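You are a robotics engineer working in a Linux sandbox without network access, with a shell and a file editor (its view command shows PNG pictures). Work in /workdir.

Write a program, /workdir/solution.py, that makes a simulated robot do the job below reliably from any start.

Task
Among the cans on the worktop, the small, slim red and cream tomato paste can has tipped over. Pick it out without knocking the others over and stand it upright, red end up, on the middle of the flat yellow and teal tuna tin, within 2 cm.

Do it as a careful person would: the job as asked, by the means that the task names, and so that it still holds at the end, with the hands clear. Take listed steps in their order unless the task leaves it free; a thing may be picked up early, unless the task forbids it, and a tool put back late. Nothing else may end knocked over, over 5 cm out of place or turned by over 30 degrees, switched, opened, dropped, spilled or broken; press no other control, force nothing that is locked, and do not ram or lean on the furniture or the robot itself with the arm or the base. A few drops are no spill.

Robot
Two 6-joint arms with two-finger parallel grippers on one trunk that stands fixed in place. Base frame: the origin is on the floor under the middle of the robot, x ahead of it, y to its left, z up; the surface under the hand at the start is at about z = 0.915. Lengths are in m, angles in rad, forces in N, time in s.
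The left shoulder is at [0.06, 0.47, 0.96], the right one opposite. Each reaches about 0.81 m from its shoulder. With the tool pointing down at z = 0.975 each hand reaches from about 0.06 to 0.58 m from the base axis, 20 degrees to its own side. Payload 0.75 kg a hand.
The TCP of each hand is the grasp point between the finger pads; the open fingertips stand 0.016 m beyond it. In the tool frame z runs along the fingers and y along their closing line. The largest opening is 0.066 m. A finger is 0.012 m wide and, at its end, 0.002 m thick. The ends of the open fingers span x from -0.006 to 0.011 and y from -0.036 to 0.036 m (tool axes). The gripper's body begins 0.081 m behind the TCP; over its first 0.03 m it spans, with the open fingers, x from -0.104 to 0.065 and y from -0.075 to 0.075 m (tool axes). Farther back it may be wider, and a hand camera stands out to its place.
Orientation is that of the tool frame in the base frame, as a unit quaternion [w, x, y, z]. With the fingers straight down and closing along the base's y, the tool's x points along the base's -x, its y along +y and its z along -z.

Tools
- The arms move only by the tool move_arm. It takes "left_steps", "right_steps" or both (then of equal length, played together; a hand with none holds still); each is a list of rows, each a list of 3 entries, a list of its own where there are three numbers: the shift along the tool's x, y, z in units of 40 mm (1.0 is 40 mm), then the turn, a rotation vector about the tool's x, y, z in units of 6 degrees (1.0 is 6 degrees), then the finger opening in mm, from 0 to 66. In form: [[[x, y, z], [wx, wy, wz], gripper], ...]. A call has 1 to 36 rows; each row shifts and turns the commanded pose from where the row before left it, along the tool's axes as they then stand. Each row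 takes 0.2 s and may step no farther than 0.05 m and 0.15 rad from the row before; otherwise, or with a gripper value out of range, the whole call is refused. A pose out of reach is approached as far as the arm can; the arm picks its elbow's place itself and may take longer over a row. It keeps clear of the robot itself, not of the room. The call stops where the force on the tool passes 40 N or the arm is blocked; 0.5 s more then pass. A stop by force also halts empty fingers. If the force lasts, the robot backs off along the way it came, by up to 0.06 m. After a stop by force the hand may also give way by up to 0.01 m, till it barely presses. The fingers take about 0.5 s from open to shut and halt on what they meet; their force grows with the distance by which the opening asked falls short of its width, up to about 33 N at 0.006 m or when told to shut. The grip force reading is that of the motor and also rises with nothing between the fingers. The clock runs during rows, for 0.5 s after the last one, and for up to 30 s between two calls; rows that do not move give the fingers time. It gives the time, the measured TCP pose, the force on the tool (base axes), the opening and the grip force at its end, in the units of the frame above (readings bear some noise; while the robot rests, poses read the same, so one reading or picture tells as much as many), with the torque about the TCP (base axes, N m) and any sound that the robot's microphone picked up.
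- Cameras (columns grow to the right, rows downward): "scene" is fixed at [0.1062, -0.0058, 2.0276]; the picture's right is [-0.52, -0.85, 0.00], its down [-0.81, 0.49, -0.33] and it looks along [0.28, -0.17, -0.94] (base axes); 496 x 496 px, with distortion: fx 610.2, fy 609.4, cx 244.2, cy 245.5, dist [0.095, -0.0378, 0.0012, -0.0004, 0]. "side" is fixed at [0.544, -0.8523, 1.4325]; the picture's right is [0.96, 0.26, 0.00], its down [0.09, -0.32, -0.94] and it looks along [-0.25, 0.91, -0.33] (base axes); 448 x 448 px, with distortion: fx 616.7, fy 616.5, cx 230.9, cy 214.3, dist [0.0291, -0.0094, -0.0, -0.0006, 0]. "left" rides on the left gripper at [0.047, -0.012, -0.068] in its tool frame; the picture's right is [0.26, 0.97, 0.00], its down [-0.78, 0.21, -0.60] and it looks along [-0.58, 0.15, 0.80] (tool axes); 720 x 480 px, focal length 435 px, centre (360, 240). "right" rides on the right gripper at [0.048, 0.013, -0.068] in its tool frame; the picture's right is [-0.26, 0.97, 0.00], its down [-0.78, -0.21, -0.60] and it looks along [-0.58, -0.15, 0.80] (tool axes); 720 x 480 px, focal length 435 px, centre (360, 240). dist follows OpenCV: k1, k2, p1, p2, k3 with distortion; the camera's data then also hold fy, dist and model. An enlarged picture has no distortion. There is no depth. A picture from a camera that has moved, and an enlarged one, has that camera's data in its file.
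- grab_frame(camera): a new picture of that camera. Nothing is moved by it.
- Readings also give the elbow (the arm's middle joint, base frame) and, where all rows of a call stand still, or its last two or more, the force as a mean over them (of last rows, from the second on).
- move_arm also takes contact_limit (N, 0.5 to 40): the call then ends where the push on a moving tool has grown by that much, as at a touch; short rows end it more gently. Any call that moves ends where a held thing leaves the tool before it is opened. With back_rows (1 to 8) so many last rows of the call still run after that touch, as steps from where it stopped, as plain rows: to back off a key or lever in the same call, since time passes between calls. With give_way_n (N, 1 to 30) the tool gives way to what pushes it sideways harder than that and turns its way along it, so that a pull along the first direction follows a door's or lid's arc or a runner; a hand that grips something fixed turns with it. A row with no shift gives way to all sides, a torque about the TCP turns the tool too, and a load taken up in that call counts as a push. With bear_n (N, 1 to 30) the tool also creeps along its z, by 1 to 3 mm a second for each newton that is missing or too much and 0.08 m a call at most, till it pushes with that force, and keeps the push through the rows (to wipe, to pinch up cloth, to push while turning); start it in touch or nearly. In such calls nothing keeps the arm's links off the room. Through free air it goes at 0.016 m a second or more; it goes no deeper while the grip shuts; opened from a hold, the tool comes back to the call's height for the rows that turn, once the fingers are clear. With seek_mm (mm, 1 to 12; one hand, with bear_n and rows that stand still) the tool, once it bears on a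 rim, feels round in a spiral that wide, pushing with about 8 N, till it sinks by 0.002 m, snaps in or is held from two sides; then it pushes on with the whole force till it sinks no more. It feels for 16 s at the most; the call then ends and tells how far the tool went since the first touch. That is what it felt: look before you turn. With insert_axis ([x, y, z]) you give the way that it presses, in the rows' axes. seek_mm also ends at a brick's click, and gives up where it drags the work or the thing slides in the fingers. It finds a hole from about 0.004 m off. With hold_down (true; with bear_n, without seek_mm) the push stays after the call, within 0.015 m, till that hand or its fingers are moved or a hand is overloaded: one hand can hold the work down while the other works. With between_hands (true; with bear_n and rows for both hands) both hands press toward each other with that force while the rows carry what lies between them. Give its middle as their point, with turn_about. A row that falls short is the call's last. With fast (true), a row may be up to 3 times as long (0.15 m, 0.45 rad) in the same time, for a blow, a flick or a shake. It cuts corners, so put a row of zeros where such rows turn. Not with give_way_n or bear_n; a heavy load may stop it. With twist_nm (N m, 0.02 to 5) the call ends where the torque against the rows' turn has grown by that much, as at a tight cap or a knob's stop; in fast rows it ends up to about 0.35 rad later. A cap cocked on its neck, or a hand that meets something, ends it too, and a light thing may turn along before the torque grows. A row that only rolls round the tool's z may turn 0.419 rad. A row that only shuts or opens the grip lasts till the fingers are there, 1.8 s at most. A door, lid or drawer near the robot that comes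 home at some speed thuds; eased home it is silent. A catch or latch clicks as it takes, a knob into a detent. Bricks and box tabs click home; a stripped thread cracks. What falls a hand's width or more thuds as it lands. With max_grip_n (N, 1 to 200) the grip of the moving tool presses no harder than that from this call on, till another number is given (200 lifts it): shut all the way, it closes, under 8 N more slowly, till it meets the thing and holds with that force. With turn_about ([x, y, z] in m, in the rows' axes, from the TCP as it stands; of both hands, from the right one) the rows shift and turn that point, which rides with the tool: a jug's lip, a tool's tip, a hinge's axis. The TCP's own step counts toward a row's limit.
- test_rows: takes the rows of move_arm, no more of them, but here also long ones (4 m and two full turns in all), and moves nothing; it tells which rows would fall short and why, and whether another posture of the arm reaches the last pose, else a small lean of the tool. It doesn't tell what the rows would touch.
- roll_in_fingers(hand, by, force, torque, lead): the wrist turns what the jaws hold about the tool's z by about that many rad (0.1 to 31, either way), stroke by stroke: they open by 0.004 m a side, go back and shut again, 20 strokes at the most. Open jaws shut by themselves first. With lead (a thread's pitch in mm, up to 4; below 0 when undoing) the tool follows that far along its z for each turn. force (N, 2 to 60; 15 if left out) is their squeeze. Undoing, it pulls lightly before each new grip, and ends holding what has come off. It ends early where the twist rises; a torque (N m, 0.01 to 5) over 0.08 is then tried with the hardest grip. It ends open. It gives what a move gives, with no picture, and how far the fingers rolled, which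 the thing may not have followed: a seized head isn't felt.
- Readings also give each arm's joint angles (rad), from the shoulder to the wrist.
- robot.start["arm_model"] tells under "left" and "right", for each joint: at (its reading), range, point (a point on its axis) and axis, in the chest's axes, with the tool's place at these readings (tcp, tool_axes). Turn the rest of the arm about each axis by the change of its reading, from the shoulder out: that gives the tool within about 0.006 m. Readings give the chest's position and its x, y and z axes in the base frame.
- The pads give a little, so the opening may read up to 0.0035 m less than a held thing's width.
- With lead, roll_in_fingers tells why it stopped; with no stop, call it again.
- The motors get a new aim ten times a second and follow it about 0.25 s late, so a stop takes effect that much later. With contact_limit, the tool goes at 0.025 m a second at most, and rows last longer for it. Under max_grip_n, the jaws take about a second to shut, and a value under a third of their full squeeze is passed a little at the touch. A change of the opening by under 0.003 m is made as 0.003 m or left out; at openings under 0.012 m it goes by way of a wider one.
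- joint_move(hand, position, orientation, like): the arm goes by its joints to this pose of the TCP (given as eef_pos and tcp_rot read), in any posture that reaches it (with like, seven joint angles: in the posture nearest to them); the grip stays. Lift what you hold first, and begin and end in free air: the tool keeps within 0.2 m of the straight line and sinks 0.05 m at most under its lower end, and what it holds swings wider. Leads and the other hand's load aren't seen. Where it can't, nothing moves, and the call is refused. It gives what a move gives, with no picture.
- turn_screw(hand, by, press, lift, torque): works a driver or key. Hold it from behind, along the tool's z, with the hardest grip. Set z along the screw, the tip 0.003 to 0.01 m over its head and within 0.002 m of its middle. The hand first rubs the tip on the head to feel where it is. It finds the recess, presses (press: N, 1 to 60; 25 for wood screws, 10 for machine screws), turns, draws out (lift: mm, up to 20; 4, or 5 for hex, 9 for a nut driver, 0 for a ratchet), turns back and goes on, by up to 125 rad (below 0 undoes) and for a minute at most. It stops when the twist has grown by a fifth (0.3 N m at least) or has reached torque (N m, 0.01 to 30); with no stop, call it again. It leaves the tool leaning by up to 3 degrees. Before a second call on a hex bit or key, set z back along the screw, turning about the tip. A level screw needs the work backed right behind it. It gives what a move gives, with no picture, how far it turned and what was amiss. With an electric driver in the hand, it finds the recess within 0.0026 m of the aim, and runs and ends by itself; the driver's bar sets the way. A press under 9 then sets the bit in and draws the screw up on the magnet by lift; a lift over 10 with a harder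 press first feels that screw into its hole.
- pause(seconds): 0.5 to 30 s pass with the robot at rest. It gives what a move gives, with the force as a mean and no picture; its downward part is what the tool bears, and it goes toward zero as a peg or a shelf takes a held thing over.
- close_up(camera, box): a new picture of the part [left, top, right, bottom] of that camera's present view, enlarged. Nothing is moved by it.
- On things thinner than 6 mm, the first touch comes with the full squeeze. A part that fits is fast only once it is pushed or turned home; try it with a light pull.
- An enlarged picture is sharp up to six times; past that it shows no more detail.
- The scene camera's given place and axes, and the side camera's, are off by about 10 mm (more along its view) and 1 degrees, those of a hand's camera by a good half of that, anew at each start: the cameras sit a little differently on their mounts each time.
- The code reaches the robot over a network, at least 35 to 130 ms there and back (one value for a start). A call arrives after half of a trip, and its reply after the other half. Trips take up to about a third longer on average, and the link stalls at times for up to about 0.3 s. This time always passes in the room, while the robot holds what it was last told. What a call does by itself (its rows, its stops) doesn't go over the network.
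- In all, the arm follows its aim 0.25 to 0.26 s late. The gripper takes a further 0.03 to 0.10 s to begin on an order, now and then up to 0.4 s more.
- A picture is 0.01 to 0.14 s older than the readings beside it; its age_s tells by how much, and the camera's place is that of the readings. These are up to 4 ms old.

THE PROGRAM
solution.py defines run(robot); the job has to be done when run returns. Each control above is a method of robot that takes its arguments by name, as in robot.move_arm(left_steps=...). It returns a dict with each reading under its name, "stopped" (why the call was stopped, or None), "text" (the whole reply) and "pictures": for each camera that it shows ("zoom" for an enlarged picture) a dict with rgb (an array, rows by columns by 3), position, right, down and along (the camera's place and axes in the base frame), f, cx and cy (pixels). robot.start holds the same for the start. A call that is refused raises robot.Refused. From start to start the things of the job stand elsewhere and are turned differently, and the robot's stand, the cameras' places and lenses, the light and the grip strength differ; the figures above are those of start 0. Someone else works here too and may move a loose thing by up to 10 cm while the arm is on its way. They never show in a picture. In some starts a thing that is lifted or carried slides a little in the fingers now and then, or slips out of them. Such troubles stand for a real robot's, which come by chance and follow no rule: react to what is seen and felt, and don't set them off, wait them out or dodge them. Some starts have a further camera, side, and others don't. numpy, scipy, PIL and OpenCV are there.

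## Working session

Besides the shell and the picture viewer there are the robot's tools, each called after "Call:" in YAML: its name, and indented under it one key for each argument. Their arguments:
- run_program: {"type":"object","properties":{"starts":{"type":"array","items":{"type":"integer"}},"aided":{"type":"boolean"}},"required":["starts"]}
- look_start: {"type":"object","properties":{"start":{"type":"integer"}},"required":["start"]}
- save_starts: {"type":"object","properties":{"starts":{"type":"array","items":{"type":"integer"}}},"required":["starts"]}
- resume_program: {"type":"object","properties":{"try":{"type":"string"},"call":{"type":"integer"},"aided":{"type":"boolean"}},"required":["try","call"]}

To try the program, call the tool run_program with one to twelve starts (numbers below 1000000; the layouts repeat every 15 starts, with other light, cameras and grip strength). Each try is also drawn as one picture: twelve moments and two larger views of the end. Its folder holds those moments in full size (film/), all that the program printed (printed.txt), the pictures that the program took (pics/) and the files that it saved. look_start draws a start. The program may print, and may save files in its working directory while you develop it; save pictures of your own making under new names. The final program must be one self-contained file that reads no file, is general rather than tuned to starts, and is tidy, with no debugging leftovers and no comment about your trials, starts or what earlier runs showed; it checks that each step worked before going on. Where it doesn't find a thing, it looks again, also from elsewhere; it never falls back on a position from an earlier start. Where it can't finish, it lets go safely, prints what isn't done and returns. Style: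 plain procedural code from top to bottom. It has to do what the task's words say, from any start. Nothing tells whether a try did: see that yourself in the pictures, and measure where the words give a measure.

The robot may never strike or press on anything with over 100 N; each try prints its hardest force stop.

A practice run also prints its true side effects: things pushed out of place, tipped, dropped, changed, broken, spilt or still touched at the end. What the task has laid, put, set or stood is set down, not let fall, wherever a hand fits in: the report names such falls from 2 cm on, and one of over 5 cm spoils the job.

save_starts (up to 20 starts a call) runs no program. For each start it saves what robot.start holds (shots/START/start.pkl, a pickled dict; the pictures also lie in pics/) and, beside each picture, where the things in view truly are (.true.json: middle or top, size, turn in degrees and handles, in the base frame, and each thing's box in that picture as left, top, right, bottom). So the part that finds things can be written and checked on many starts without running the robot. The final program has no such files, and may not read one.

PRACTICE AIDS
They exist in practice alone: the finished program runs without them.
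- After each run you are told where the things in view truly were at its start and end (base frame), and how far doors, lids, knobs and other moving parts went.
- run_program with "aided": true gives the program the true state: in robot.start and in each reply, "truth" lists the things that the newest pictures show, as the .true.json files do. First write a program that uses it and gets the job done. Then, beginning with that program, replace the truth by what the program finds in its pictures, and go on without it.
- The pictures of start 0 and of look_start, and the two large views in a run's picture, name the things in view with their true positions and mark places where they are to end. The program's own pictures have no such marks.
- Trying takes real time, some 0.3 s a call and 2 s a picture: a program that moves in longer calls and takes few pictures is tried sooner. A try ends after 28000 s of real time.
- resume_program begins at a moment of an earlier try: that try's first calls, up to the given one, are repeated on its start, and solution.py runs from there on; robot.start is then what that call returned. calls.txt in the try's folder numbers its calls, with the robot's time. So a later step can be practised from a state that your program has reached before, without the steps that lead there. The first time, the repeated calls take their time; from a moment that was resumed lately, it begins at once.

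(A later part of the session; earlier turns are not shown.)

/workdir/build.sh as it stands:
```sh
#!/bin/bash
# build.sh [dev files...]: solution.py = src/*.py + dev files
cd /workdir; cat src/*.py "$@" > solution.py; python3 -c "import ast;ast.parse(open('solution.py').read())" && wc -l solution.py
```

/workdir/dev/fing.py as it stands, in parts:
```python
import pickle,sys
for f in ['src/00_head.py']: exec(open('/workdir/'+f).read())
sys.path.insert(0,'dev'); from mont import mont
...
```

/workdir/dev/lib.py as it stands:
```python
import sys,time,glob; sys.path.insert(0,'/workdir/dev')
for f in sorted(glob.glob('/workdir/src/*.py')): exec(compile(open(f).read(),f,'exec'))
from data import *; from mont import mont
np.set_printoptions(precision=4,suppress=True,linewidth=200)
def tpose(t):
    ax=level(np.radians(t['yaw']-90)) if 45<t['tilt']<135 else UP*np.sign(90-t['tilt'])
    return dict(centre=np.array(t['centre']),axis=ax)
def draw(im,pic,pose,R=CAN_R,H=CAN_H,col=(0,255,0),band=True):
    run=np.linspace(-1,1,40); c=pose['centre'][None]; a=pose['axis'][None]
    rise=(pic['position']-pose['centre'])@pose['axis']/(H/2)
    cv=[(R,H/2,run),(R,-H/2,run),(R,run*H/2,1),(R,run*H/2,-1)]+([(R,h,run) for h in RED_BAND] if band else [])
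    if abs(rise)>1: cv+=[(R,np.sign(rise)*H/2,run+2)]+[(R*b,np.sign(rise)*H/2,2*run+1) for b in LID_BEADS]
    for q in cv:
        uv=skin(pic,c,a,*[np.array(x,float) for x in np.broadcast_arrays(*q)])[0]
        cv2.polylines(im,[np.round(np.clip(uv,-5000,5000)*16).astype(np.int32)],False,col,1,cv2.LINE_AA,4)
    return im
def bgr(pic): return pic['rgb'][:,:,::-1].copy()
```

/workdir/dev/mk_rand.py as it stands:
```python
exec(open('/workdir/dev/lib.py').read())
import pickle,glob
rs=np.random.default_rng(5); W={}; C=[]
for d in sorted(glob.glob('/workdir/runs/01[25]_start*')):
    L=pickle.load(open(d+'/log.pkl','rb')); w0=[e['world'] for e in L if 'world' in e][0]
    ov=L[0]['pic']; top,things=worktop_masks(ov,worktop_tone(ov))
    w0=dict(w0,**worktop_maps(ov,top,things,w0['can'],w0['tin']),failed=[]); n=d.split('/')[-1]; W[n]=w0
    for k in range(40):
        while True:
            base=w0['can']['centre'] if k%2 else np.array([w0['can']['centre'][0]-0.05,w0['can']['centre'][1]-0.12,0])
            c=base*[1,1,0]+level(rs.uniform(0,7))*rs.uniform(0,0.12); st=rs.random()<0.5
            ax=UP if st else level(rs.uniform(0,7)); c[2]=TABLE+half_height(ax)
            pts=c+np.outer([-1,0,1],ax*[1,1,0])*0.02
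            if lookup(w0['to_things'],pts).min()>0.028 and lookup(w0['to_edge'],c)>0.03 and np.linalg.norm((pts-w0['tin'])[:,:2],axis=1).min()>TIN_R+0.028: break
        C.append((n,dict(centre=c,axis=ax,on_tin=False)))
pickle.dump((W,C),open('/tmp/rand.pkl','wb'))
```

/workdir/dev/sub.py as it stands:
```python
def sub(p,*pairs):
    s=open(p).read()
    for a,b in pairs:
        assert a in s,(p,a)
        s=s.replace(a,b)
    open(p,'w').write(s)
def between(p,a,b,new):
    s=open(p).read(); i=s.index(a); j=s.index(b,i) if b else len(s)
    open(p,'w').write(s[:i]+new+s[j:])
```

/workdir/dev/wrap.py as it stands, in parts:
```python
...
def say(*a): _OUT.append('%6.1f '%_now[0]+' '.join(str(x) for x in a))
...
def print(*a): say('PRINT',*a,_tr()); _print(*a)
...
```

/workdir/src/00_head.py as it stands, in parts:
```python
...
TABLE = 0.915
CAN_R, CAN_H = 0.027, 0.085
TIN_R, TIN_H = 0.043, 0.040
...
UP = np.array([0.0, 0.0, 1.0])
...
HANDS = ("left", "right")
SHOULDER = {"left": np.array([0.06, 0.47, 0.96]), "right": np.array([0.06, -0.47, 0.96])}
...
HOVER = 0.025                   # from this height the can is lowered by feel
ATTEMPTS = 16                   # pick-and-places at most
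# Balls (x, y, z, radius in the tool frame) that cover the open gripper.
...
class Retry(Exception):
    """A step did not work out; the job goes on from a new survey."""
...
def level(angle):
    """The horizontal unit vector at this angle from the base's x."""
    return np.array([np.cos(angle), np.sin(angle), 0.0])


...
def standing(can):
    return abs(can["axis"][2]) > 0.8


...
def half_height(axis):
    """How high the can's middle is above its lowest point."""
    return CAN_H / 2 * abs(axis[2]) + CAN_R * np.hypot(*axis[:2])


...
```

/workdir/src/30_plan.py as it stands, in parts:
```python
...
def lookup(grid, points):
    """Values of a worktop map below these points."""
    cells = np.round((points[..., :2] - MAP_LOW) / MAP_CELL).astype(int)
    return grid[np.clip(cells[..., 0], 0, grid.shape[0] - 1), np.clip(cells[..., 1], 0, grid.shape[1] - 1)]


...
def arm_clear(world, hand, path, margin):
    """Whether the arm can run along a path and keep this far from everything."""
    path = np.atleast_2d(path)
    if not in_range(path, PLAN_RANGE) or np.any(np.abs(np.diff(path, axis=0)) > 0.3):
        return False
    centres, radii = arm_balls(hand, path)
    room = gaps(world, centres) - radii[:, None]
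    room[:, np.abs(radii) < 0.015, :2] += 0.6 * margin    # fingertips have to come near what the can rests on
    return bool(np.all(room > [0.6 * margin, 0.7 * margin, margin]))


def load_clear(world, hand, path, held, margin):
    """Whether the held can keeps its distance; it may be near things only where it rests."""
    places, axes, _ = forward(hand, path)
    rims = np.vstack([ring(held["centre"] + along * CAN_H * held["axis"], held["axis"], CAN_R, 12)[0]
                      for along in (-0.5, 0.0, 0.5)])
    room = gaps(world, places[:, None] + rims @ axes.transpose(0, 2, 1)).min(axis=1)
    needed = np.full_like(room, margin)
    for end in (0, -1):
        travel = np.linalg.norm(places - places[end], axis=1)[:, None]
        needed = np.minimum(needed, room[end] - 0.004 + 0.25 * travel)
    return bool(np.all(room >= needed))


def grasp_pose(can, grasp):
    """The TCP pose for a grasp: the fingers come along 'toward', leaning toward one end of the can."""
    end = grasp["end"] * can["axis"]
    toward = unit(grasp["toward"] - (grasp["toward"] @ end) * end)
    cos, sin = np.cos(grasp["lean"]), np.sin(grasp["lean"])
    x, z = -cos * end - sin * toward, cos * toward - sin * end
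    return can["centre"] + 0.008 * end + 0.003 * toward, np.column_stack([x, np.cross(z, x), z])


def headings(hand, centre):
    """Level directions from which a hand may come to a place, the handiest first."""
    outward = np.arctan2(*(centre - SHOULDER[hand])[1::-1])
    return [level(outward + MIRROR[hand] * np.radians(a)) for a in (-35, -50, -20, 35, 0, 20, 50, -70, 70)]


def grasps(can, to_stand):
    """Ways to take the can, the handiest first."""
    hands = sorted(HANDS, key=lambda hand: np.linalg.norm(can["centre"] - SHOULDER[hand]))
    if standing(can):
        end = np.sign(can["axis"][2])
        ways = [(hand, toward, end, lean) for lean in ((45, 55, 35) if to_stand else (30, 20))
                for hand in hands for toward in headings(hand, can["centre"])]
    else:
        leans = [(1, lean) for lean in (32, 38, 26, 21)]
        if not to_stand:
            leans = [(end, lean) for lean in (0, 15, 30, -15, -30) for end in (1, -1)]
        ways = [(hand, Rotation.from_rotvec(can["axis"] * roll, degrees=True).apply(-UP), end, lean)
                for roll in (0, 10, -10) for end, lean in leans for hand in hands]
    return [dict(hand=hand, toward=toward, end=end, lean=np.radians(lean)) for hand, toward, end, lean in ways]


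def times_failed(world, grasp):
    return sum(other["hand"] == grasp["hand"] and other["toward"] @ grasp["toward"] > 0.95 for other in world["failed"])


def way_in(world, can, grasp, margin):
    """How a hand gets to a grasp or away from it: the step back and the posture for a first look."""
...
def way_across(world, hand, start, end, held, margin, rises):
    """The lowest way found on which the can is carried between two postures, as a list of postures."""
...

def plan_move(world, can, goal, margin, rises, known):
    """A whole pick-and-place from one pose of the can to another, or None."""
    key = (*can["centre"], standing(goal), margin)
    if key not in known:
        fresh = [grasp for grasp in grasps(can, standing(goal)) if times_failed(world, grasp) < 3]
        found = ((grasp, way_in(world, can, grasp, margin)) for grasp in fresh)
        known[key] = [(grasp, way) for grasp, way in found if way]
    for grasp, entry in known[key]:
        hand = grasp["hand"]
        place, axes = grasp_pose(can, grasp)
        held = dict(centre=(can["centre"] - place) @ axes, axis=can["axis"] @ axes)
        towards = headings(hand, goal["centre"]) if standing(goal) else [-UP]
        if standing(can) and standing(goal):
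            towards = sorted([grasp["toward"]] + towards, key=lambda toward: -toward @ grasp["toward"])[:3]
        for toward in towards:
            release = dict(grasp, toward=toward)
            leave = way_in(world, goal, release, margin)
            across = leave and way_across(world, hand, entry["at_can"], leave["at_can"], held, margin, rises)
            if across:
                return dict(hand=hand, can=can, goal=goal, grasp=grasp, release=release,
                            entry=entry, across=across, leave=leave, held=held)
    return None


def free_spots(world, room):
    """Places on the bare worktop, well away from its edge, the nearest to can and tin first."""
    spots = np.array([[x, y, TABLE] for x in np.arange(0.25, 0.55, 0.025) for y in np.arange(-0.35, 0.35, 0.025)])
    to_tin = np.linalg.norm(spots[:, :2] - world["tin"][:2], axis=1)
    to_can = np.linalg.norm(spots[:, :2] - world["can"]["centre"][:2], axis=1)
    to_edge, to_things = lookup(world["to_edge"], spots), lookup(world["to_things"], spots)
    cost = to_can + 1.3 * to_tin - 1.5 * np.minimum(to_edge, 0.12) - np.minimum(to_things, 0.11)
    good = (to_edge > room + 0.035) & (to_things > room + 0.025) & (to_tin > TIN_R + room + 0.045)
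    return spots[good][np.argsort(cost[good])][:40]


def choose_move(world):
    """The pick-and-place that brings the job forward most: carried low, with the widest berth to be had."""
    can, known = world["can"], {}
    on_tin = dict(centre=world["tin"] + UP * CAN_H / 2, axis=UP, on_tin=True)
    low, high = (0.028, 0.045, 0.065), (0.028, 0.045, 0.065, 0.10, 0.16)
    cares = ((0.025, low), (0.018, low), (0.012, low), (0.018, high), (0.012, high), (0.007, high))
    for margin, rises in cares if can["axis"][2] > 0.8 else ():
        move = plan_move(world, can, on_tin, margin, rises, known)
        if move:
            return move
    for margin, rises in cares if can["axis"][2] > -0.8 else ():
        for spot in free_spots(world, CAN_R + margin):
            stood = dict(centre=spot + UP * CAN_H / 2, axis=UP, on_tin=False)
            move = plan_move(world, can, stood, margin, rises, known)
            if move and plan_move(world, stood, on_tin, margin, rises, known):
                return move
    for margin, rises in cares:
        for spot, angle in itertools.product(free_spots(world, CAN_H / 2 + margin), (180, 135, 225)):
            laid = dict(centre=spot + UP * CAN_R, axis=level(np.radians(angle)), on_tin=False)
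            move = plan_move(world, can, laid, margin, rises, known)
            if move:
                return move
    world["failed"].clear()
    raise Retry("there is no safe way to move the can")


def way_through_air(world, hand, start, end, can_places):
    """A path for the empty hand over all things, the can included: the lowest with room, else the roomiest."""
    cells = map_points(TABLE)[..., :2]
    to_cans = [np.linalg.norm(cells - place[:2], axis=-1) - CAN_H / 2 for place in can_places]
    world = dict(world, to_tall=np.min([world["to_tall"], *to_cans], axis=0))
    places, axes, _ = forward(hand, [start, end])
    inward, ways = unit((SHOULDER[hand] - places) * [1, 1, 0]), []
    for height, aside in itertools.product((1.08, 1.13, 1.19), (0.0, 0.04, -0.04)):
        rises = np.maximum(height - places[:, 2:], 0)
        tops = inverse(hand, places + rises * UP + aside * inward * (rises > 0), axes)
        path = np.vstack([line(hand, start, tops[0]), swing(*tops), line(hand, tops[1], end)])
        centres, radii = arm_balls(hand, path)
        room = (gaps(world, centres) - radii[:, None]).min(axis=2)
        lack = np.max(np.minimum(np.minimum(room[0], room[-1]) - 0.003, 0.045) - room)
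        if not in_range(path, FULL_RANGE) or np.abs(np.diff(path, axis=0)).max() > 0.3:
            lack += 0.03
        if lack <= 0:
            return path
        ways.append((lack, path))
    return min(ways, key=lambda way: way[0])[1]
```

View /workdir/pics/m.png

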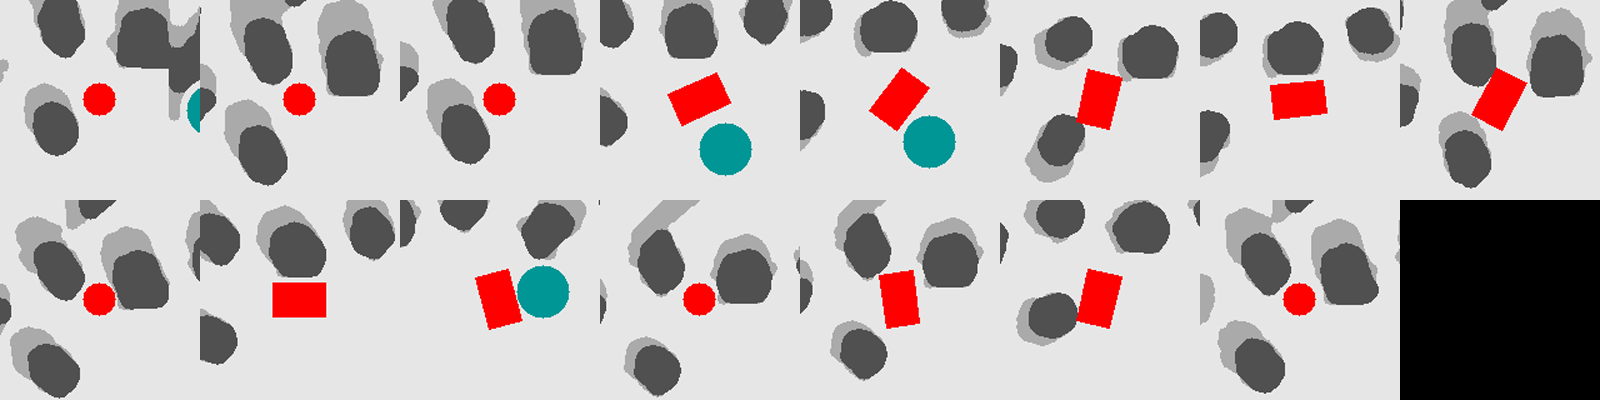

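```bash
cd /workdir && python3 - <<'EOF'
exec(open('dev/sub.py').read())
p='src/30_plan.py'
sub(p,('''    return can["centre"] + 0.008 * end + 0.003 * toward, np.column_stack([x, np.cross(z, x), z])
''','''    place = can["centre"] + grasp["along"] * end + grasp["deep"] * toward
    return place, np.column_stack([x, np.cross(z, x), z])
'''),('''    return bool(np.all(room > [0.6 * margin, 0.7 * margin, margin]))''','''    return bool(np.all(room > [max(0.6 * margin, 0.002), 0.7 * margin, margin]))'''),
('''    room[:, np.abs(radii) < 0.015, :2] += 0.6 * margin    # fingertips have to come near what the can rests on''',
 '''    room[:, radii < 0.015, :2] += 0.6 * max(margin, 0)    # fingertips have to come near what the can rests on'''))
between(p,'def grasps(can, to_stand):','def times_failed(','''def downward(can, roll):
    """The direction down onto a lying can, rolled about it by so many degrees."""
    return Rotation.from_rotvec(can["axis"] * roll, degrees=True).apply(-UP)


def handy_grasps(can, to_stand):
    """Ways to take the can by its middle, the handiest first."""
    hands = sorted(HANDS, key=lambda hand: np.linalg.norm(can["centre"] - SHOULDER[hand]))
    if standing(can):
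        end = np.sign(can["axis"][2])
        ways = [(hand, toward, end, lean) for lean in ((45, 55, 35) if to_stand else (30, 20))
                for hand in hands for toward in headings(hand, can["centre"])]
    else:
        leans = [(1, lean) for lean in (32, 38, 26, 21)]
        if not to_stand:
            leans = [(end, lean) for lean in (0, 15, 30, -15, -30) for end in (1, -1)]
        ways = [(hand, downward(can, roll), end, lean)
                for roll in (0, 10, -10) for end, lean in leans for hand in hands]
    return [dict(hand=hand, toward=toward, end=end, lean=np.radians(lean), along=0.008, deep=0.003)
            for hand, toward, end, lean in ways]


def all_grasps(can, to_stand):
    """The handy grasps and those for a can that is hemmed in: with the fingertips, off its middle, from any side."""
    if standing(can):
        ways = itertools.product((0.008, 0.022), (35, 55, 20, 70, 85), [np.sign(can["axis"][2])],
                                 [level(angle) for angle in np.radians(np.arange(0, 360, 15))], HANDS)
    else:
        ways = itertools.product((0.008, 0.022, -0.018), (0, 20, -20, 40, 55), (1, -1),
                                 [downward(can, roll) for roll in (0, 15, -15, 25, -25)], HANDS)
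    return handy_grasps(can, to_stand) + [
        dict(hand=hand, toward=toward, end=end, lean=np.radians(lean), along=along, deep=-0.005 * (lean < 60))
        for along, lean, end, toward, hand in ways]


''')
between(p,'def plan_move(','def free_spots(','''def plan_move(world, can, goal, care, known):
    """A whole pick-and-place from one pose of the can to another, or None."""
    grasps, margin, rises = care
    key = (*can["centre"], standing(goal), margin)
    if key not in known:
        fresh = [grasp for grasp in grasps(can, standing(goal)) if times_failed(world, grasp) < 3]
        found = ((grasp, way_in(world, can, grasp, margin)) for grasp in fresh)
        known[key] = [(grasp, way) for grasp, way in found if way]
    for grasp, entry in known[key]:
        hand = grasp["hand"]
        place, axes = grasp_pose(can, grasp)
        held = dict(centre=(can["centre"] - place) @ axes, axis=can["axis"] @ axes)
        towards = headings(hand, goal["centre"]) if standing(goal) else [-UP]
        if standing(can) and standing(goal):
            towards = sorted([grasp["toward"]] + towards, key=lambda toward: -toward @ grasp["toward"])[:3]
        for toward in towards:
            release = dict(grasp, toward=toward)
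            leave = way_in(world, goal, release, max(margin, LEAST_MARGIN))
            across = leave and way_across(world, hand, entry["at_can"], leave["at_can"], held, margin, rises)
            if across:
                return dict(hand=hand, can=can, goal=goal, grasp=grasp, release=release,
                            entry=entry, across=across, leave=leave, held=held)
    return None


''')
between(p,'def choose_move(','def way_through_air(','''def best_move(world, cares):
    """The pick-and-place that brings the job forward most: onto the tin, else upright, else into the open."""
    can, known = world["can"], {}
    on_tin = dict(centre=world["tin"] + UP * CAN_H / 2, axis=UP, on_tin=True)
    for care in cares if can["axis"][2] > 0.8 else ():
        move = plan_move(world, can, on_tin, care, known)
        if move:
            return move
    for care in cares if can["axis"][2] > -0.8 else ():
        for spot in free_spots(world, CAN_R + max(care[1], LEAST_MARGIN)):
            stood = dict(centre=spot + UP * CAN_H / 2, axis=UP, on_tin=False)
            move = plan_move(world, can, stood, care, known)
            if move and plan_move(world, stood, on_tin, care, known):
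                return move
    for care in cares:
        for spot, angle in itertools.product(free_spots(world, CAN_H / 2 + max(care[1], LEAST_MARGIN)), (180, 135, 225)):
            laid = dict(centre=spot + UP * CAN_R, axis=level(np.radians(angle)), on_tin=False)
            move = plan_move(world, can, laid, care, known)
            if move:
                return move
    return None


def choose_move(world):
    """The best move, with a handy grasp if there is one, carried low and with the widest berth to be had."""
    low, high = (0.028, 0.045, 0.065), (0.028, 0.045, 0.065, 0.10, 0.16)
    usual = [(0.025, low), (0.018, low), (0.012, low), (0.018, high), (0.012, high), (LEAST_MARGIN, high)]
    move = best_move(world, [(handy_grasps, margin, rises) for margin, rises in usual])
    for margin in (0.012, LEAST_MARGIN, 0.002, -0.003):    # the map draws things somewhat too large
        move = move or best_move(world, [(all_grasps, margin, high)])
    if not move:
        world["failed"].clear()
        raise Retry("there is no safe way to move the can")
    return move


''')
sub(p,('''load_clear(world, hand, path, held, margin):
                    return postures''','''load_clear(world, hand, path, held, max(margin, LEAST_MARGIN)):
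                    return postures'''))
sub('src/00_head.py',('''ATTEMPTS = 16 ''','''LEAST_MARGIN = 0.007            # room kept from other things, unless the can is hemmed in
ATTEMPTS = 16 '''))
EOF
cat > dev/t_rand.py <<'EOF'
exec(open('/workdir/dev/lib.py').read())
import pickle,collections
W,C=pickle.load(open('/tmp/rand.pkl','rb')); part=int(sys.argv[1]); res=collections.Counter()
for i,(n,can) in list(enumerate(C))[part::2]:
    w=dict(W[n],can=can,failed=[])
    if len(sys.argv)>2 and any(way_in(w,can,g,0.007) for g in handy_grasps(can,True)+handy_grasps(can,False)): continue
    t=time.process_time()
    try: m=choose_move(w); r='tin' if m['goal']['on_tin'] else 'stand' if standing(m['goal']) else 'lay'
    except Retry: r='NONE'
    t=time.process_time()-t; st=standing(can); res[('up' if st else 'lie',r)]+=1
    if r=='NONE' or t>10: print(i,n,r,'%.1fs'%t,can['centre'].round(3),'up' if st else int(np.degrees(np.arctan2(*can['axis'][1::-1]))),flush=True)
print(res)
EOF
export OMP_NUM_THREADS=1; (timeout 560 python3 dev/t_rand.py 0 x > /tmp/a.txt 2>&1 & timeout 560 python3 dev/t_rand.py 1 x > /tmp/b.txt 2>&1; wait); cat /tmp/a.txt /tmp/b.txt
```

```text
128 012_start5 NONE 0.9s [0.404 0.081 0.942] 107
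Counter({('lie', 'lay'): 12, ('lie', 'stand'): 5, ('up', 'tin'): 2, ('lie', 'NONE'): 1})
53 012_start2 NONE 0.7s [0.49  0.168 0.958] up
121 012_start5 NONE 1.1s [0.436 0.091 0.942] -44
143 012_start5 NONE 1.1s [0.431 0.099 0.942] -55
159 012_start5 NONE 0.5s [0.417 0.077 0.942] -65
231 015_start10 NONE 0.4s [0.495 0.132 0.942] 167
233 015_start10 NONE 0.5s [0.488 0.044 0.942] 96
261 015_start11 NONE 0.4s [0.489 0.095 0.942] 152
327 015_start13 NONE 0.6s [0.504 0.165 0.958] up
379 015_start14 NONE 0.4s [0.46  0.081 0.942] -90
427 015_start4 NONE 0.6s [0.562 0.205 0.958] up
431 015_start4 NONE 0.4s [0.534 0.215 0.942] 8
557 015_start8 NONE 0.6s [0.495 0.131 0.958] up
Counter({('lie', 'lay'): 20, ('up', 'stand'): 12, ('lie', 'NONE'): 8, ('up', 'tin'): 7, ('lie', 'stand'): 5, ('up', 'NONE'): 4})
```

```bash
cd /workdir; cat > dev/scatter.py <<'EOF'


# ======== dev: scatter the can, then recover
ATTEMPTS=30
_cm=choose_move; _oc=off_centre; _k=[0,True]; _rs=np.random.default_rng(); _K=4
def off_centre(w): return np.inf if _k[0]<_K else _oc(w)
def _scatter(w):
    now=w['can']; fall=None
    for _ in range(400):
        c=np.array([_rs.uniform(0.3,0.55),_rs.uniform(-0.25,0.2),0]); st=_rs.random()<0.35
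        ax=UP if st else level(_rs.uniform(0,7)); c[2]=TABLE+half_height(ax); pts=c+np.outer([-1,0,1],ax*[1,1,0])*0.03
        if not(lookup(w['to_things'],pts).min()>0.04 and lookup(w['to_edge'],c)>0.09 and np.linalg.norm((pts-w['tin'])[:,:2],axis=1).min()>TIN_R+0.04): continue
        g=dict(centre=c,axis=ax,on_tin=False)
        hard=not any(way_in(w,g,x,0.007) for x in handy_grasps(g,True)+handy_grasps(g,False))
        if fall and not hard: continue
        m=plan_move(w,g,now,(all_grasps,0.007,(0.028,0.045,0.065,0.10,0.16)),{})
        if not m: continue
        m=dict(m,can=now,goal=g,grasp=m['release'],release=m['grasp'],entry=m['leave'],leave=m['entry'],across=m['across'][::-1],hard=hard)
        if hard or _rs.random()<0.3: return m
        fall=m
    return fall
def choose_move(w):
    if _k[0]<_K and not _k[1]:
        m=_scatter(w)
        if m:
            _k[0]+=1; _k[1]=True; g=m['grasp']
            say('PRINT scatter',m['hand'],m['goal']['centre'].round(3),m['goal']['axis'].round(2),'hard' if m['hard'] else '','lean %.0f along %.3f'%(np.degrees(g['lean']),g['along'])); return m
    _k[1]=False
    return _cm(w)
EOF
sed -i "s/say(f\"MOVE {m\['hand'\]} lean/say(f\"MOVE {m['hand']} al {m['grasp']['along']} dp {m['grasp']['deep']} end {m['grasp']['end']} lean/" dev/wrap.py; ./build.sh dev/wrap.py dev/scatter.py
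```

```text
1175 solution.py
```

Call:
run_program:
  starts: [16,19,23,28]
  aided: true

```text
start 16: the program ran to its end; ended at 549 s after 372 calls; force stops 0; side effects: none; picture: runs/017_start16/film.png
truly, at the start (base frame, m): tomato paste can middle [0.43, 0.106, 0.942], turned -90.0 degrees; tuna can middle [0.341, -0.18, 0.935], turned -73.0 degrees; buckle middle [0.375, 0.555, 0.92], turned -60.0 degrees; cherry fizz can middle [0.38, 0.25, 0.976], turned -90.0 degrees; steel key middle [0.378, 0.632, 0.916], turned to -0.0 degrees (shut -70.0, open 70.0); brass key middle [0.342, 0.654, 0.916], turned to -0.0 degrees (shut -70.0, open 70.0); phone middle [0.5, 0.42, 0.92], turned -12.0 degrees; house keys middle [0.37, 0.66, 0.916], turned -100.0 degrees; mild coffee pod middle [0.538, -0.464, 0.939], turned -102.0 degrees; decaf coffee pod middle [0.536, -0.52, 0.939], turned -96.0 degrees; dark coffee pod middle [0.539, -0.408, 0.939], turned -73.0 degrees; coffee pod tray middle [0.54, -0.47, 0.926], turned -90.0 degrees; gum pack flap middle [0.361, 0.747, 0.939], turned to -0.0 degrees (shut 0.0, open 150.0); blue mug middle [0.539, -0.663, 0.961], turned 110.0 degrees; iced tea can middle [0.54, 0.24, 0.976], turned -90.0 degrees; white mug middle [0.551, -0.286, 0.961], turned -120.0 degrees
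truly, at the end (base frame, m): tomato paste can middle [0.339, -0.18, 0.997], turned 12.0 degrees; tuna can middle [0.341, -0.18, 0.935], turned -73.0 degrees; cherry fizz can middle [0.38, 0.25, 0.976], turned -90.0 degrees; phone middle [0.5, 0.42, 0.92], turned -12.0 degrees; mild coffee pod middle [0.538, -0.464, 0.939], turned -102.0 degrees; decaf coffee pod middle [0.536, -0.52, 0.939], turned -96.0 degrees; dark coffee pod middle [0.539, -0.408, 0.939], turned -73.0 degrees; coffee pod tray middle [0.54, -0.47, 0.926], turned -90.0 degrees; blue mug middle [0.539, -0.663, 0.961], turned 110.0 degrees; white mug middle [0.551, -0.286, 0.961], turned -120.0 degrees; iced tea can middle [0.54, 0.24, 0.976], turned -90.0 degrees; coffee maker lid middle [0.679, -0.39, 1.141], turned to -0.0 degrees (shut 0.0, open 85.0); ginger soda can middle [0.51, -0.14, 0.976], turned -90.0 degrees; coffee maker middle [0.738, -0.39, 1.024], turned -90.0 degrees
truly, parts that move: steel key turns from -70 (shut) to 70 (open) degrees: -0 at the start, -0 to -0 on the way, -0 at the end; brass key turns from -70 (shut) to 70 (open) degrees: -0 at the start, -0 to -0 on the way, -0 at the end; gum pack flap turns from 0 (shut) to 150 (open) degrees: -0 at the start, -0 to -0 on the way, -0 at the end; coffee maker lid turns from 0 (shut) to 85 (open) degrees: -0 at the start, -0 to -0 on the way, -0 at the end; bar middle drawer slides from 0 (shut) to 210 (open) mm: 0 at the start, 0 to 0 on the way, 0 at the end; coffee maker brew button slides from 0 (shut) to 2 (open) mm: -0 at the start, -0 to -0 on the way, -0 at the end
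Starting over: the can is not where it was.
Starting over: the left arm does not get to its aim.
Done: the can stands on the tin, red end up, 2 mm off its middle.

start 19: the program ran to its end; ended at 643 s after 504 calls; force stops 0; side effects: none; picture: runs/017_start19/film.png
truly, at the start (base frame, m): tomato paste can middle [0.48, 0.106, 0.942], turned -90.0 degrees; tuna can middle [0.46, -0.133, 0.935], turned -84.0 degrees; buckle middle [0.425, 0.555, 0.92], turned -60.0 degrees; cherry fizz can middle [0.43, 0.25, 0.976], turned -90.0 degrees; brass key middle [0.392, 0.654, 0.916], turned to -0.0 degrees (shut -70.0, open 70.0); steel key middle [0.428, 0.632, 0.916], turned to -0.0 degrees (shut -70.0, open 70.0); phone middle [0.55, 0.42, 0.92], turned -12.0 degrees; mild coffee pod middle [0.588, -0.464, 0.939], turned -102.0 degrees; decaf coffee pod middle [0.586, -0.52, 0.939], turned -96.0 degrees; dark coffee pod middle [0.589, -0.408, 0.939], turned -73.0 degrees; gum pack flap middle [0.411, 0.747, 0.939], turned to -0.0 degrees (shut 0.0, open 150.0); coffee pod tray middle [0.59, -0.47, 0.926], turned -90.0 degrees; gum pack middle [0.411, 0.765, 0.932], turned -98.0 degrees; blue mug middle [0.589, -0.663, 0.961], turned 110.0 degrees; iced tea can middle [0.59, 0.24, 0.976], turned -90.0 degrees; white mug middle [0.601, -0.286, 0.961], turned -120.0 degrees
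truly, at the end (base frame, m): tomato paste can middle [0.457, -0.131, 0.997], turned 171.0 degrees; tuna can middle [0.459, -0.133, 0.935], turned -84.0 degrees; buckle middle [0.425, 0.555, 0.92], turned -60.0 degrees; brass key middle [0.392, 0.654, 0.916], turned to -0.0 degrees (shut -70.0, open 70.0); steel key middle [0.428, 0.632, 0.916], turned to -0.0 degrees (shut -70.0, open 70.0); cherry fizz can middle [0.43, 0.25, 0.976], turned -90.0 degrees; phone middle [0.55, 0.42, 0.92], turned -12.0 degrees; mild coffee pod middle [0.588, -0.464, 0.939], turned -102.0 degrees; decaf coffee pod middle [0.586, -0.52, 0.939], turned -96.0 degrees; dark coffee pod middle [0.589, -0.408, 0.939], turned -73.0 degrees; coffee pod tray middle [0.59, -0.47, 0.926], turned -90.0 degrees; gum pack middle [0.411, 0.765, 0.932], turned -98.0 degrees; blue mug middle [0.589, -0.663, 0.961], turned 110.0 degrees; iced tea can middle [0.59, 0.24, 0.976], turned -90.0 degrees; white mug middle [0.601, -0.286, 0.961], turned -120.0 degrees; coffee maker lid middle [0.729, -0.39, 1.141], turned to -0.0 degrees (shut 0.0, open 85.0)
truly, parts that move: brass key turns from -70 (shut) to 70 (open) degrees: -0 at the start, -0 to -0 on the way, -0 at the end; steel key turns from -70 (shut) to 70 (open) degrees: -0 at the start, -0 to -0 on the way, -0 at the end; gum pack flap turns from 0 (shut) to 150 (open) degrees: -0 at the start, -0 to -0 on the way, -0 at the end; coffee maker lid turns from 0 (shut) to 85 (open) degrees: -0 at the start, -0 to -0 on the way, -0 at the end; wallet flap turns from 0 (shut) to 170 (open) degrees: -0 at the start, -0 to -0 on the way, -0 at the end; coffee maker brew button slides from 0 (shut) to 2 (open) mm: -0 at the start, -0 to -0 on the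 way, -0 at the end
Starting over: the left arm does not get to its aim.
Starting over: the right arm was stopped: stopped in row 6 (right hand): the held thing left the tool; the commanded pose is now the measured one.
Starting over: the left arm was stopped: stopped in row 7 (left hand): the held thing left the tool; the commanded pose is now the measured one.
Done: the can stands on the tin, red end up, 4 mm off its middle.

start 23: the program ran to its end; ended at 461 s after 349 calls; force stops 0; side effects: none; picture: runs/017_start23/film.png
truly, at the start (base frame, m): tomato paste can middle [0.43, 0.056, 0.942], turned -90.0 degrees; tuna can middle [0.342, -0.087, 0.935], turned -107.0 degrees; buckle middle [0.375, 0.505, 0.92], turned -60.0 degrees; steel key middle [0.378, 0.582, 0.916], turned to -0.0 degrees (shut -70.0, open 70.0); brass key middle [0.342, 0.604, 0.916], turned to -0.0 degrees (shut -70.0, open 70.0); house keys middle [0.37, 0.61, 0.916], turned -100.0 degrees; gum pack flap middle [0.361, 0.697, 0.939], turned to -0.0 degrees (shut 0.0, open 150.0); dark coffee pod middle [0.539, -0.458, 0.939], turned -73.0 degrees; mild coffee pod middle [0.538, -0.514, 0.939], turned -102.0 degrees; phone middle [0.5, 0.37, 0.92], turned -12.0 degrees; decaf coffee pod middle [0.536, -0.57, 0.939], turned -96.0 degrees; cherry fizz can middle [0.38, 0.2, 0.976], turned -90.0 degrees; coffee pod tray middle [0.54, -0.52, 0.926], turned -90.0 degrees; gum pack middle [0.361, 0.715, 0.932], turned -98.0 degrees; white mug middle [0.551, -0.336, 0.961], turned -120.0 degrees; coffee maker lid middle [0.679, -0.44, 1.141], turned to -0.0 degrees (shut 0.0, open 85.0)
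truly, at the end (base frame, m): tomato paste can middle [0.342, -0.085, 0.997], turned 170.0 degrees; tuna can middle [0.342, -0.086, 0.935], turned -107.0 degrees; buckle middle [0.375, 0.505, 0.92], turned -60.0 degrees; steel key middle [0.378, 0.582, 0.916], turned to -0.0 degrees (shut -70.0, open 70.0); brass key middle [0.342, 0.604, 0.916], turned to -0.0 degrees (shut -70.0, open 70.0); gum pack flap middle [0.361, 0.697, 0.939], turned to -0.0 degrees (shut 0.0, open 150.0); dark coffee pod middle [0.539, -0.458, 0.939], turned -73.0 degrees; mild coffee pod middle [0.538, -0.514, 0.939], turned -102.0 degrees; phone middle [0.5, 0.37, 0.92], turned -12.0 degrees; decaf coffee pod middle [0.536, -0.57, 0.939], turned -96.0 degrees; cherry fizz can middle [0.38, 0.2, 0.976], turned -90.0 degrees; coffee pod tray middle [0.54, -0.52, 0.926], turned -90.0 degrees; gum pack middle [0.361, 0.715, 0.932], turned -98.0 degrees; white mug middle [0.551, -0.336, 0.961], turned -120.0 degrees; coffee maker lid middle [0.679, -0.44, 1.141], turned to -0.0 degrees (shut 0.0, open 85.0); memory stick middle [0.457, 0.72, 0.919], turned -125.0 degrees
truly, parts that move: steel key turns from -70 (shut) to 70 (open) degrees: -0 at the start, -0 to -0 on the way, -0 at the end; brass key turns from -70 (shut) to 70 (open) degrees: -0 at the start, -0 to -0 on the way, -0 at the end; gum pack flap turns from 0 (shut) to 150 (open) degrees: -0 at the start, -0 to -0 on the way, -0 at the end; coffee maker lid turns from 0 (shut) to 85 (open) degrees: -0 at the start, -0 to -0 on the way, -0 at the end; bar top drawer slides from 0 (shut) to 210 (open) mm: 0 at the start, 0 to 0 on the way, 0 at the end
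Starting over: the can is not where it was.
Starting over: the right arm was stopped: stopped in row 7 (right hand): the held thing left the tool; the commanded pose is now the measured one.
Starting over: the can is not where it was.
Done: the can stands on the tin, red end up, 0 mm off its middle.

start 28: the program ran to its end; ended at 455 s after 354 calls; force stops 0; side effects: none; picture: runs/017_start28/film.png
truly, at the start (base frame, m): tomato paste can middle [0.43, 0.106, 0.942], turned -90.0 degrees; tuna can middle [0.345, -0.169, 0.935], turned -150.0 degrees; buckle middle [0.375, 0.555, 0.92], turned -60.0 degrees; cherry fizz can middle [0.38, 0.25, 0.976], turned -90.0 degrees; steel key middle [0.378, 0.632, 0.916], turned to -0.0 degrees (shut -70.0, open 70.0); brass key middle [0.342, 0.654, 0.916], turned to -0.0 degrees (shut -70.0, open 70.0); phone middle [0.5, 0.42, 0.92], turned -12.0 degrees; house keys middle [0.37, 0.66, 0.916], turned -100.0 degrees; mild coffee pod middle [0.538, -0.464, 0.939], turned -102.0 degrees; decaf coffee pod middle [0.536, -0.52, 0.939], turned -96.0 degrees; dark coffee pod middle [0.539, -0.408, 0.939], turned -73.0 degrees; coffee pod tray middle [0.54, -0.47, 0.926], turned -90.0 degrees; gum pack flap middle [0.361, 0.747, 0.939], turned to -0.0 degrees (shut 0.0, open 150.0); blue mug middle [0.539, -0.663, 0.961], turned 110.0 degrees; iced tea can middle [0.54, 0.24, 0.976], turned -90.0 degrees; white mug middle [0.551, -0.286, 0.961], turned -120.0 degrees
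truly, at the end (base frame, m): tomato paste can middle [0.348, -0.169, 0.997], turned 110.0 degrees; tuna can middle [0.345, -0.169, 0.935], turned -150.0 degrees; buckle middle [0.375, 0.555, 0.92], turned -60.0 degrees; cherry fizz can middle [0.38, 0.25, 0.976], turned -90.0 degrees; steel key middle [0.378, 0.632, 0.916], turned to -0.0 degrees (shut -70.0, open 70.0); brass key middle [0.342, 0.654, 0.916], turned to -0.0 degrees (shut -70.0, open 70.0); phone middle [0.5, 0.42, 0.92], turned -12.0 degrees; mild coffee pod middle [0.538, -0.464, 0.939], turned -102.0 degrees; decaf coffee pod middle [0.536, -0.52, 0.939], turned -96.0 degrees; dark coffee pod middle [0.539, -0.408, 0.939], turned -73.0 degrees; coffee pod tray middle [0.54, -0.47, 0.926], turned -90.0 degrees; blue mug middle [0.539, -0.663, 0.961], turned 110.0 degrees; white mug middle [0.551, -0.286, 0.961], turned -120.0 degrees; iced tea can middle [0.54, 0.24, 0.976], turned -90.0 degrees; coffee maker lid middle [0.679, -0.39, 1.141], turned to -0.0 degrees (shut 0.0, open 85.0); color swatch case middle [0.628, 0.415, 0.918], turned -98.0 degrees
truly, parts that move: steel key turns from -70 (shut) to 70 (open) degrees: -0 at the start, -0 to -0 on the way, -0 at the end; brass key turns from -70 (shut) to 70 (open) degrees: -0 at the start, -0 to -0 on the way, -0 at the end; gum pack flap turns from 0 (shut) to 150 (open) degrees: -0 at the start, -0 to -0 on the way, -0 at the end; coffee maker lid turns from 0 (shut) to 85 (open) degrees: -0 at the start, -0 to -0 on the way, -0 at the end; wallet flap turns from 0 (shut) to 170 (open) degrees: -0 at the start, -0 to -0 on the way, -0 at the end; bar middle drawer slides from 0 (shut) to 210 (open) mm: 0 at the start, 0 to 0 on the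 way, 0 at the end; coffee maker brew button slides from 0 (shut) to 2 (open) mm: -0 at the start, -0 to -0 on the way, -0 at the end
Done: the can stands on the tin, red end up, 3 mm off its middle.
```

```bash
cd /workdir && for s in 16 19; do echo == $s; grep -E "SURVEY|MOVE|STOP|PRINT|NONE|lower F|slid ([5-9]|[0-9][0-9]) " runs/017_start$s/out.txt | sed -E 's/ tin \[[^]]*\]//g; s/ lift .*//; s/ off inf//; s/ +/ /g' | cut -c1-150; done
```

```text
== 16
 0.0 SURVEY [0.4137 0.1053 0.942 ] [-1. 0.01 0. ] TRUE [0.43, 0.106, 0.942] tilt 90
 0.0 MOVE left al 0.008 dp 0.003 end 1 lean 32 from v0 to -24 goal [ 0.375 -0.05 0.9575]
 56.4 SURVEY [ 0.3749 -0.0455 0.9575] [0. 0. 1.] TRUE [0.394, -0.045, 0.957] tilt 0
 56.4 PRINT scatter left [0.404 0.18 0.958] [0. 0. 1.] hard lean 35 along 0.008
 68.4 PRINT Starting over: the can is not where it was. TRUE [0.462, -0.039, 0.957] tilt 0
 75.5 SURVEY [ 0.4433 -0.0411 0.9575] [0. 0. 1.] TRUE [0.462, -0.039, 0.957] tilt 0
 75.5 MOVE right al 0.008 dp 0.003 end 1.0 lean 45 from 13 to 13 goal [ 0.3187 -0.1813 0.9975]
 122.1 SURVEY [ 0.3193 -0.1816 0.9975] [0. 0. 1.] TRUE [0.341, -0.181, 0.997] tilt 0
 122.1 PRINT scatter right [ 0.435 -0.049 0.942] [ 0.18 -0.98 0. ] hard lean 0 along 0.008
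 177.2 SURVEY [ 0.4389 -0.0516 0.942 ] [ 0.15 -0.99 -0. ] TRUE [0.458, -0.05, 0.942] tilt 90
 177.2 MOVE right al 0.022 dp -0.005 end 1 lean -20 from v25 to v0 goal [ 0.325 -0.025 0.942]
 201.9 #57 near NONE
 201.9 #58 near NONE
 237.4 SURVEY [ 0.3245 -0.0181 0.942 ] [-0.7 0.72 0. ] TRUE [0.343, -0.018, 0.942] tilt 90
 237.4 PRINT scatter left [ 0.381 -0.124 0.942] [-0.49 0.87 0. ] hard lean 40 along 0.008
 317.1 PRINT Starting over: the left arm does not get to its aim. TRUE [0.343, -0.023, 0.942] tilt 90
 325.0 SURVEY [ 0.3242 -0.0233 0.942 ] [-0.7 0.72 0. ] TRUE [0.343, -0.023, 0.942] tilt 90
 325.0 MOVE left al 0.008 dp 0.003 end 1 lean 32 from v0 to -27 goal [ 0.325 -0.025 0.9575]
 379.2 SURVEY [ 0.3297 -0.0225 0.9575] [0. 0. 1.] TRUE [0.349, -0.023, 0.957] tilt 0
 379.2 PRINT scatter left [0.307 0.198 0.942] [-0.78 0.62 0. ] hard lean 20 along 0.022
 439.7 SURVEY [0.3059 0.1906 0.942 ] [-0.77 0.64 0. ] TRUE [0.321, 0.189, 0.942] tilt 90
 439.7 MOVE left al 0.022 dp -0.005 end 1 lean 20 from v25 to -28 goal [ 0.325 -0.05 0.9575]
 467.0 #113 near NONE
 467.0 #114 near NONE
 500.5 SURVEY [ 0.3326 -0.0483 0.9575] [0. 0. 1.] TRUE [0.352, -0.048, 0.957] tilt 0
 500.5 MOVE right al 0.008 dp 0.003 end 1.0 lean 45 from 22 to 22 goal [ 0.3187 -0.1811 0.9975]
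 546.5 SURVEY [ 0.3175 -0.18 0.9975] [0. 0. 1.] off 0.001661570919702939 TRUE [0.339, -0.18, 0.997] tilt 0
 546.5 PRINT Done: the can stands on the tin, red end up, 2 mm off its middle. TRUE [0.339, -0.18, 0.997] tilt 0
== 19
 0.0 SURVEY [0.4784 0.104 0.942 ] [-1. 0.01 0. ] TRUE [0.48, 0.106, 0.942] tilt 90
 0.0 MOVE left al 0.008 dp 0.003 end 1 lean 32 from v0 to -14 goal [0.45 0.025 0.9575]
 50.7 SURVEY [0.452 0.025 0.9575] [0. 0. 1.] TRUE [0.45, 0.026, 0.957] tilt 0
 50.7 PRINT scatter left [0.43 0.157 0.958] [0. 0. 1.] lean 45 along 0.008
 102.0 SURVEY [0.4347 0.1555 0.9575] [0. 0. 1.] TRUE [0.432, 0.156, 0.957] tilt 0
 102.0 MOVE right al 0.008 dp 0.003 end 1.0 lean 35 from 59 to 59 goal [ 0.4598 -0.1356 0.9975]
 150.6 SURVEY [ 0.4535 -0.1303 0.9975] [0. 0. 1.] TRUE [0.453, -0.128, 0.997] tilt 0
 150.6 PRINT scatter left [0.471 0.083 0.942] [ 0.42 -0.91 0. ] hard lean 0 along 0.008
 172.1 held slid 11 [-1. 2. 12.] 6 w 0.0525
 176.3 held slid 14 [9. 1. 3.] -0 w 0.0525
 181.2 held slid 5 [ 9. 0. -1.] 3 w 0.0509
 196.4 held slid 11 [ 1. -2. 1.] 13 w 0.0485
 210.0 PRINT Starting over: the left arm does not get to its aim. TRUE [0.427, -0.12, 0.997] tilt 0
 216.4 SURVEY [ 0.427 -0.1218 0.9975] [0. 0. 1.] TRUE [0.427, -0.12, 0.997] tilt 0
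 216.4 MOVE right al 0.008 dp 0.003 end 1.0 lean 45 from 8 to 8 goal [ 0.459 -0.1353 0.9975]
 265.5 SURVEY [ 0.4611 -0.1334 0.9975] [0. 0. 1.] TRUE [0.461, -0.131, 0.997] tilt 0
 265.5 PRINT scatter right [ 0.486 -0.245 0.942] [-0.99 0.16 0. ] lean 32 along 0.008
 282.3 held slid 7 [ 4. -4. 5.] 32 w 0.0522
 316.7 SURVEY [ 0.4842 -0.2468 0.942 ] [-0.99 0.14 0. ] TRUE [0.485, -0.243, 0.942] tilt 90
 316.7 MOVE right al 0.022 dp -0.005 end 1 lean 20 from v15 to -10 goal [ 0.475 -0.275 0.9575]
 371.3 SURVEY [ 0.4864 -0.2682 0.9575] [0. 0. 1.] TRUE [0.487, -0.265, 0.957] tilt 0
 371.3 PRINT scatter right [ 0.504 -0.044 0.942] [-0.57 0.82 0. ] hard lean 20 along 0.008
 422.9 SURVEY [ 0.5048 -0.0517 0.942 ] [-0.58 0.81 0. ] TRUE [0.503, -0.049, 0.942] tilt 90
 422.9 MOVE right al 0.022 dp -0.005 end 1 lean 20 from v25 to 15 goal [0.45 0. 0.9575]
 444.6 STOP stopped in row 6 (right hand): the held thing left the tool; the commanded pose is now the measured one
 444.6 PRINT Starting over: the right arm was stopped: stopped in row 6 (right hand): the held thing left the tool; the commanded pose is now the meas
 451.6 SURVEY [ 0.5269 -0.0183 0.942 ] [-0.65 0.76 0. ] TRUE [0.525, -0.016, 0.942] tilt 90
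 451.6 MOVE left al 0.022 dp -0.005 end 1 lean 40 from v25 to -15 goal [0.45 0. 0.9575]
 478.1 STOP stopped in row 7 (left hand): the held thing left the tool; the commanded pose is now the measured one
 478.1 PRINT Starting over: the left arm was stopped: stopped in row 7 (left hand): the held thing left the tool; the commanded pose is now the measur
 489.5 SURVEY [ 0.5071 -0.0038 0.942 ] [-0.66 0.75 -0. ] TRUE [0.505, -0.002, 0.942] tilt 90
 489.5 MOVE left al 0.008 dp 0.003 end -1 lean -30 from v10 to v0 goal [0.425 0. 0.942]
 512.6 #158 near NONE
 516.1 #160 near NONE
 536.5 SURVEY [0.4213 0.0058 0.942 ] [-1. -0.06 -0. ] TRUE [0.419, 0.006, 0.942] tilt 90
 536.5 MOVE left al 0.008 dp 0.003 end 1 lean 32 from v0 to -19 goal [0.4 0. 0.9575]
 594.3 SURVEY [ 0.3973 -0.0004 0.9575] [0. 0. 1.] TRUE [0.396, 0.0, 0.957] tilt 0
 594.3 MOVE right al 0.008 dp 0.003 end 1.0 lean 45 from 19 to 5 goal [ 0.4585 -0.1351 0.9975]
 640.5 SURVEY [ 0.457 -0.1327 0.9975] [0. 0. 1.] off 0.0038436113039617965 TRUE [0.457, -0.131, 0.997] tilt 0
 640.5 PRINT Done: the can stands on the tin, red end up, 4 mm off its middle. TRUE [0.457, -0.131, 0.997] tilt 0
```

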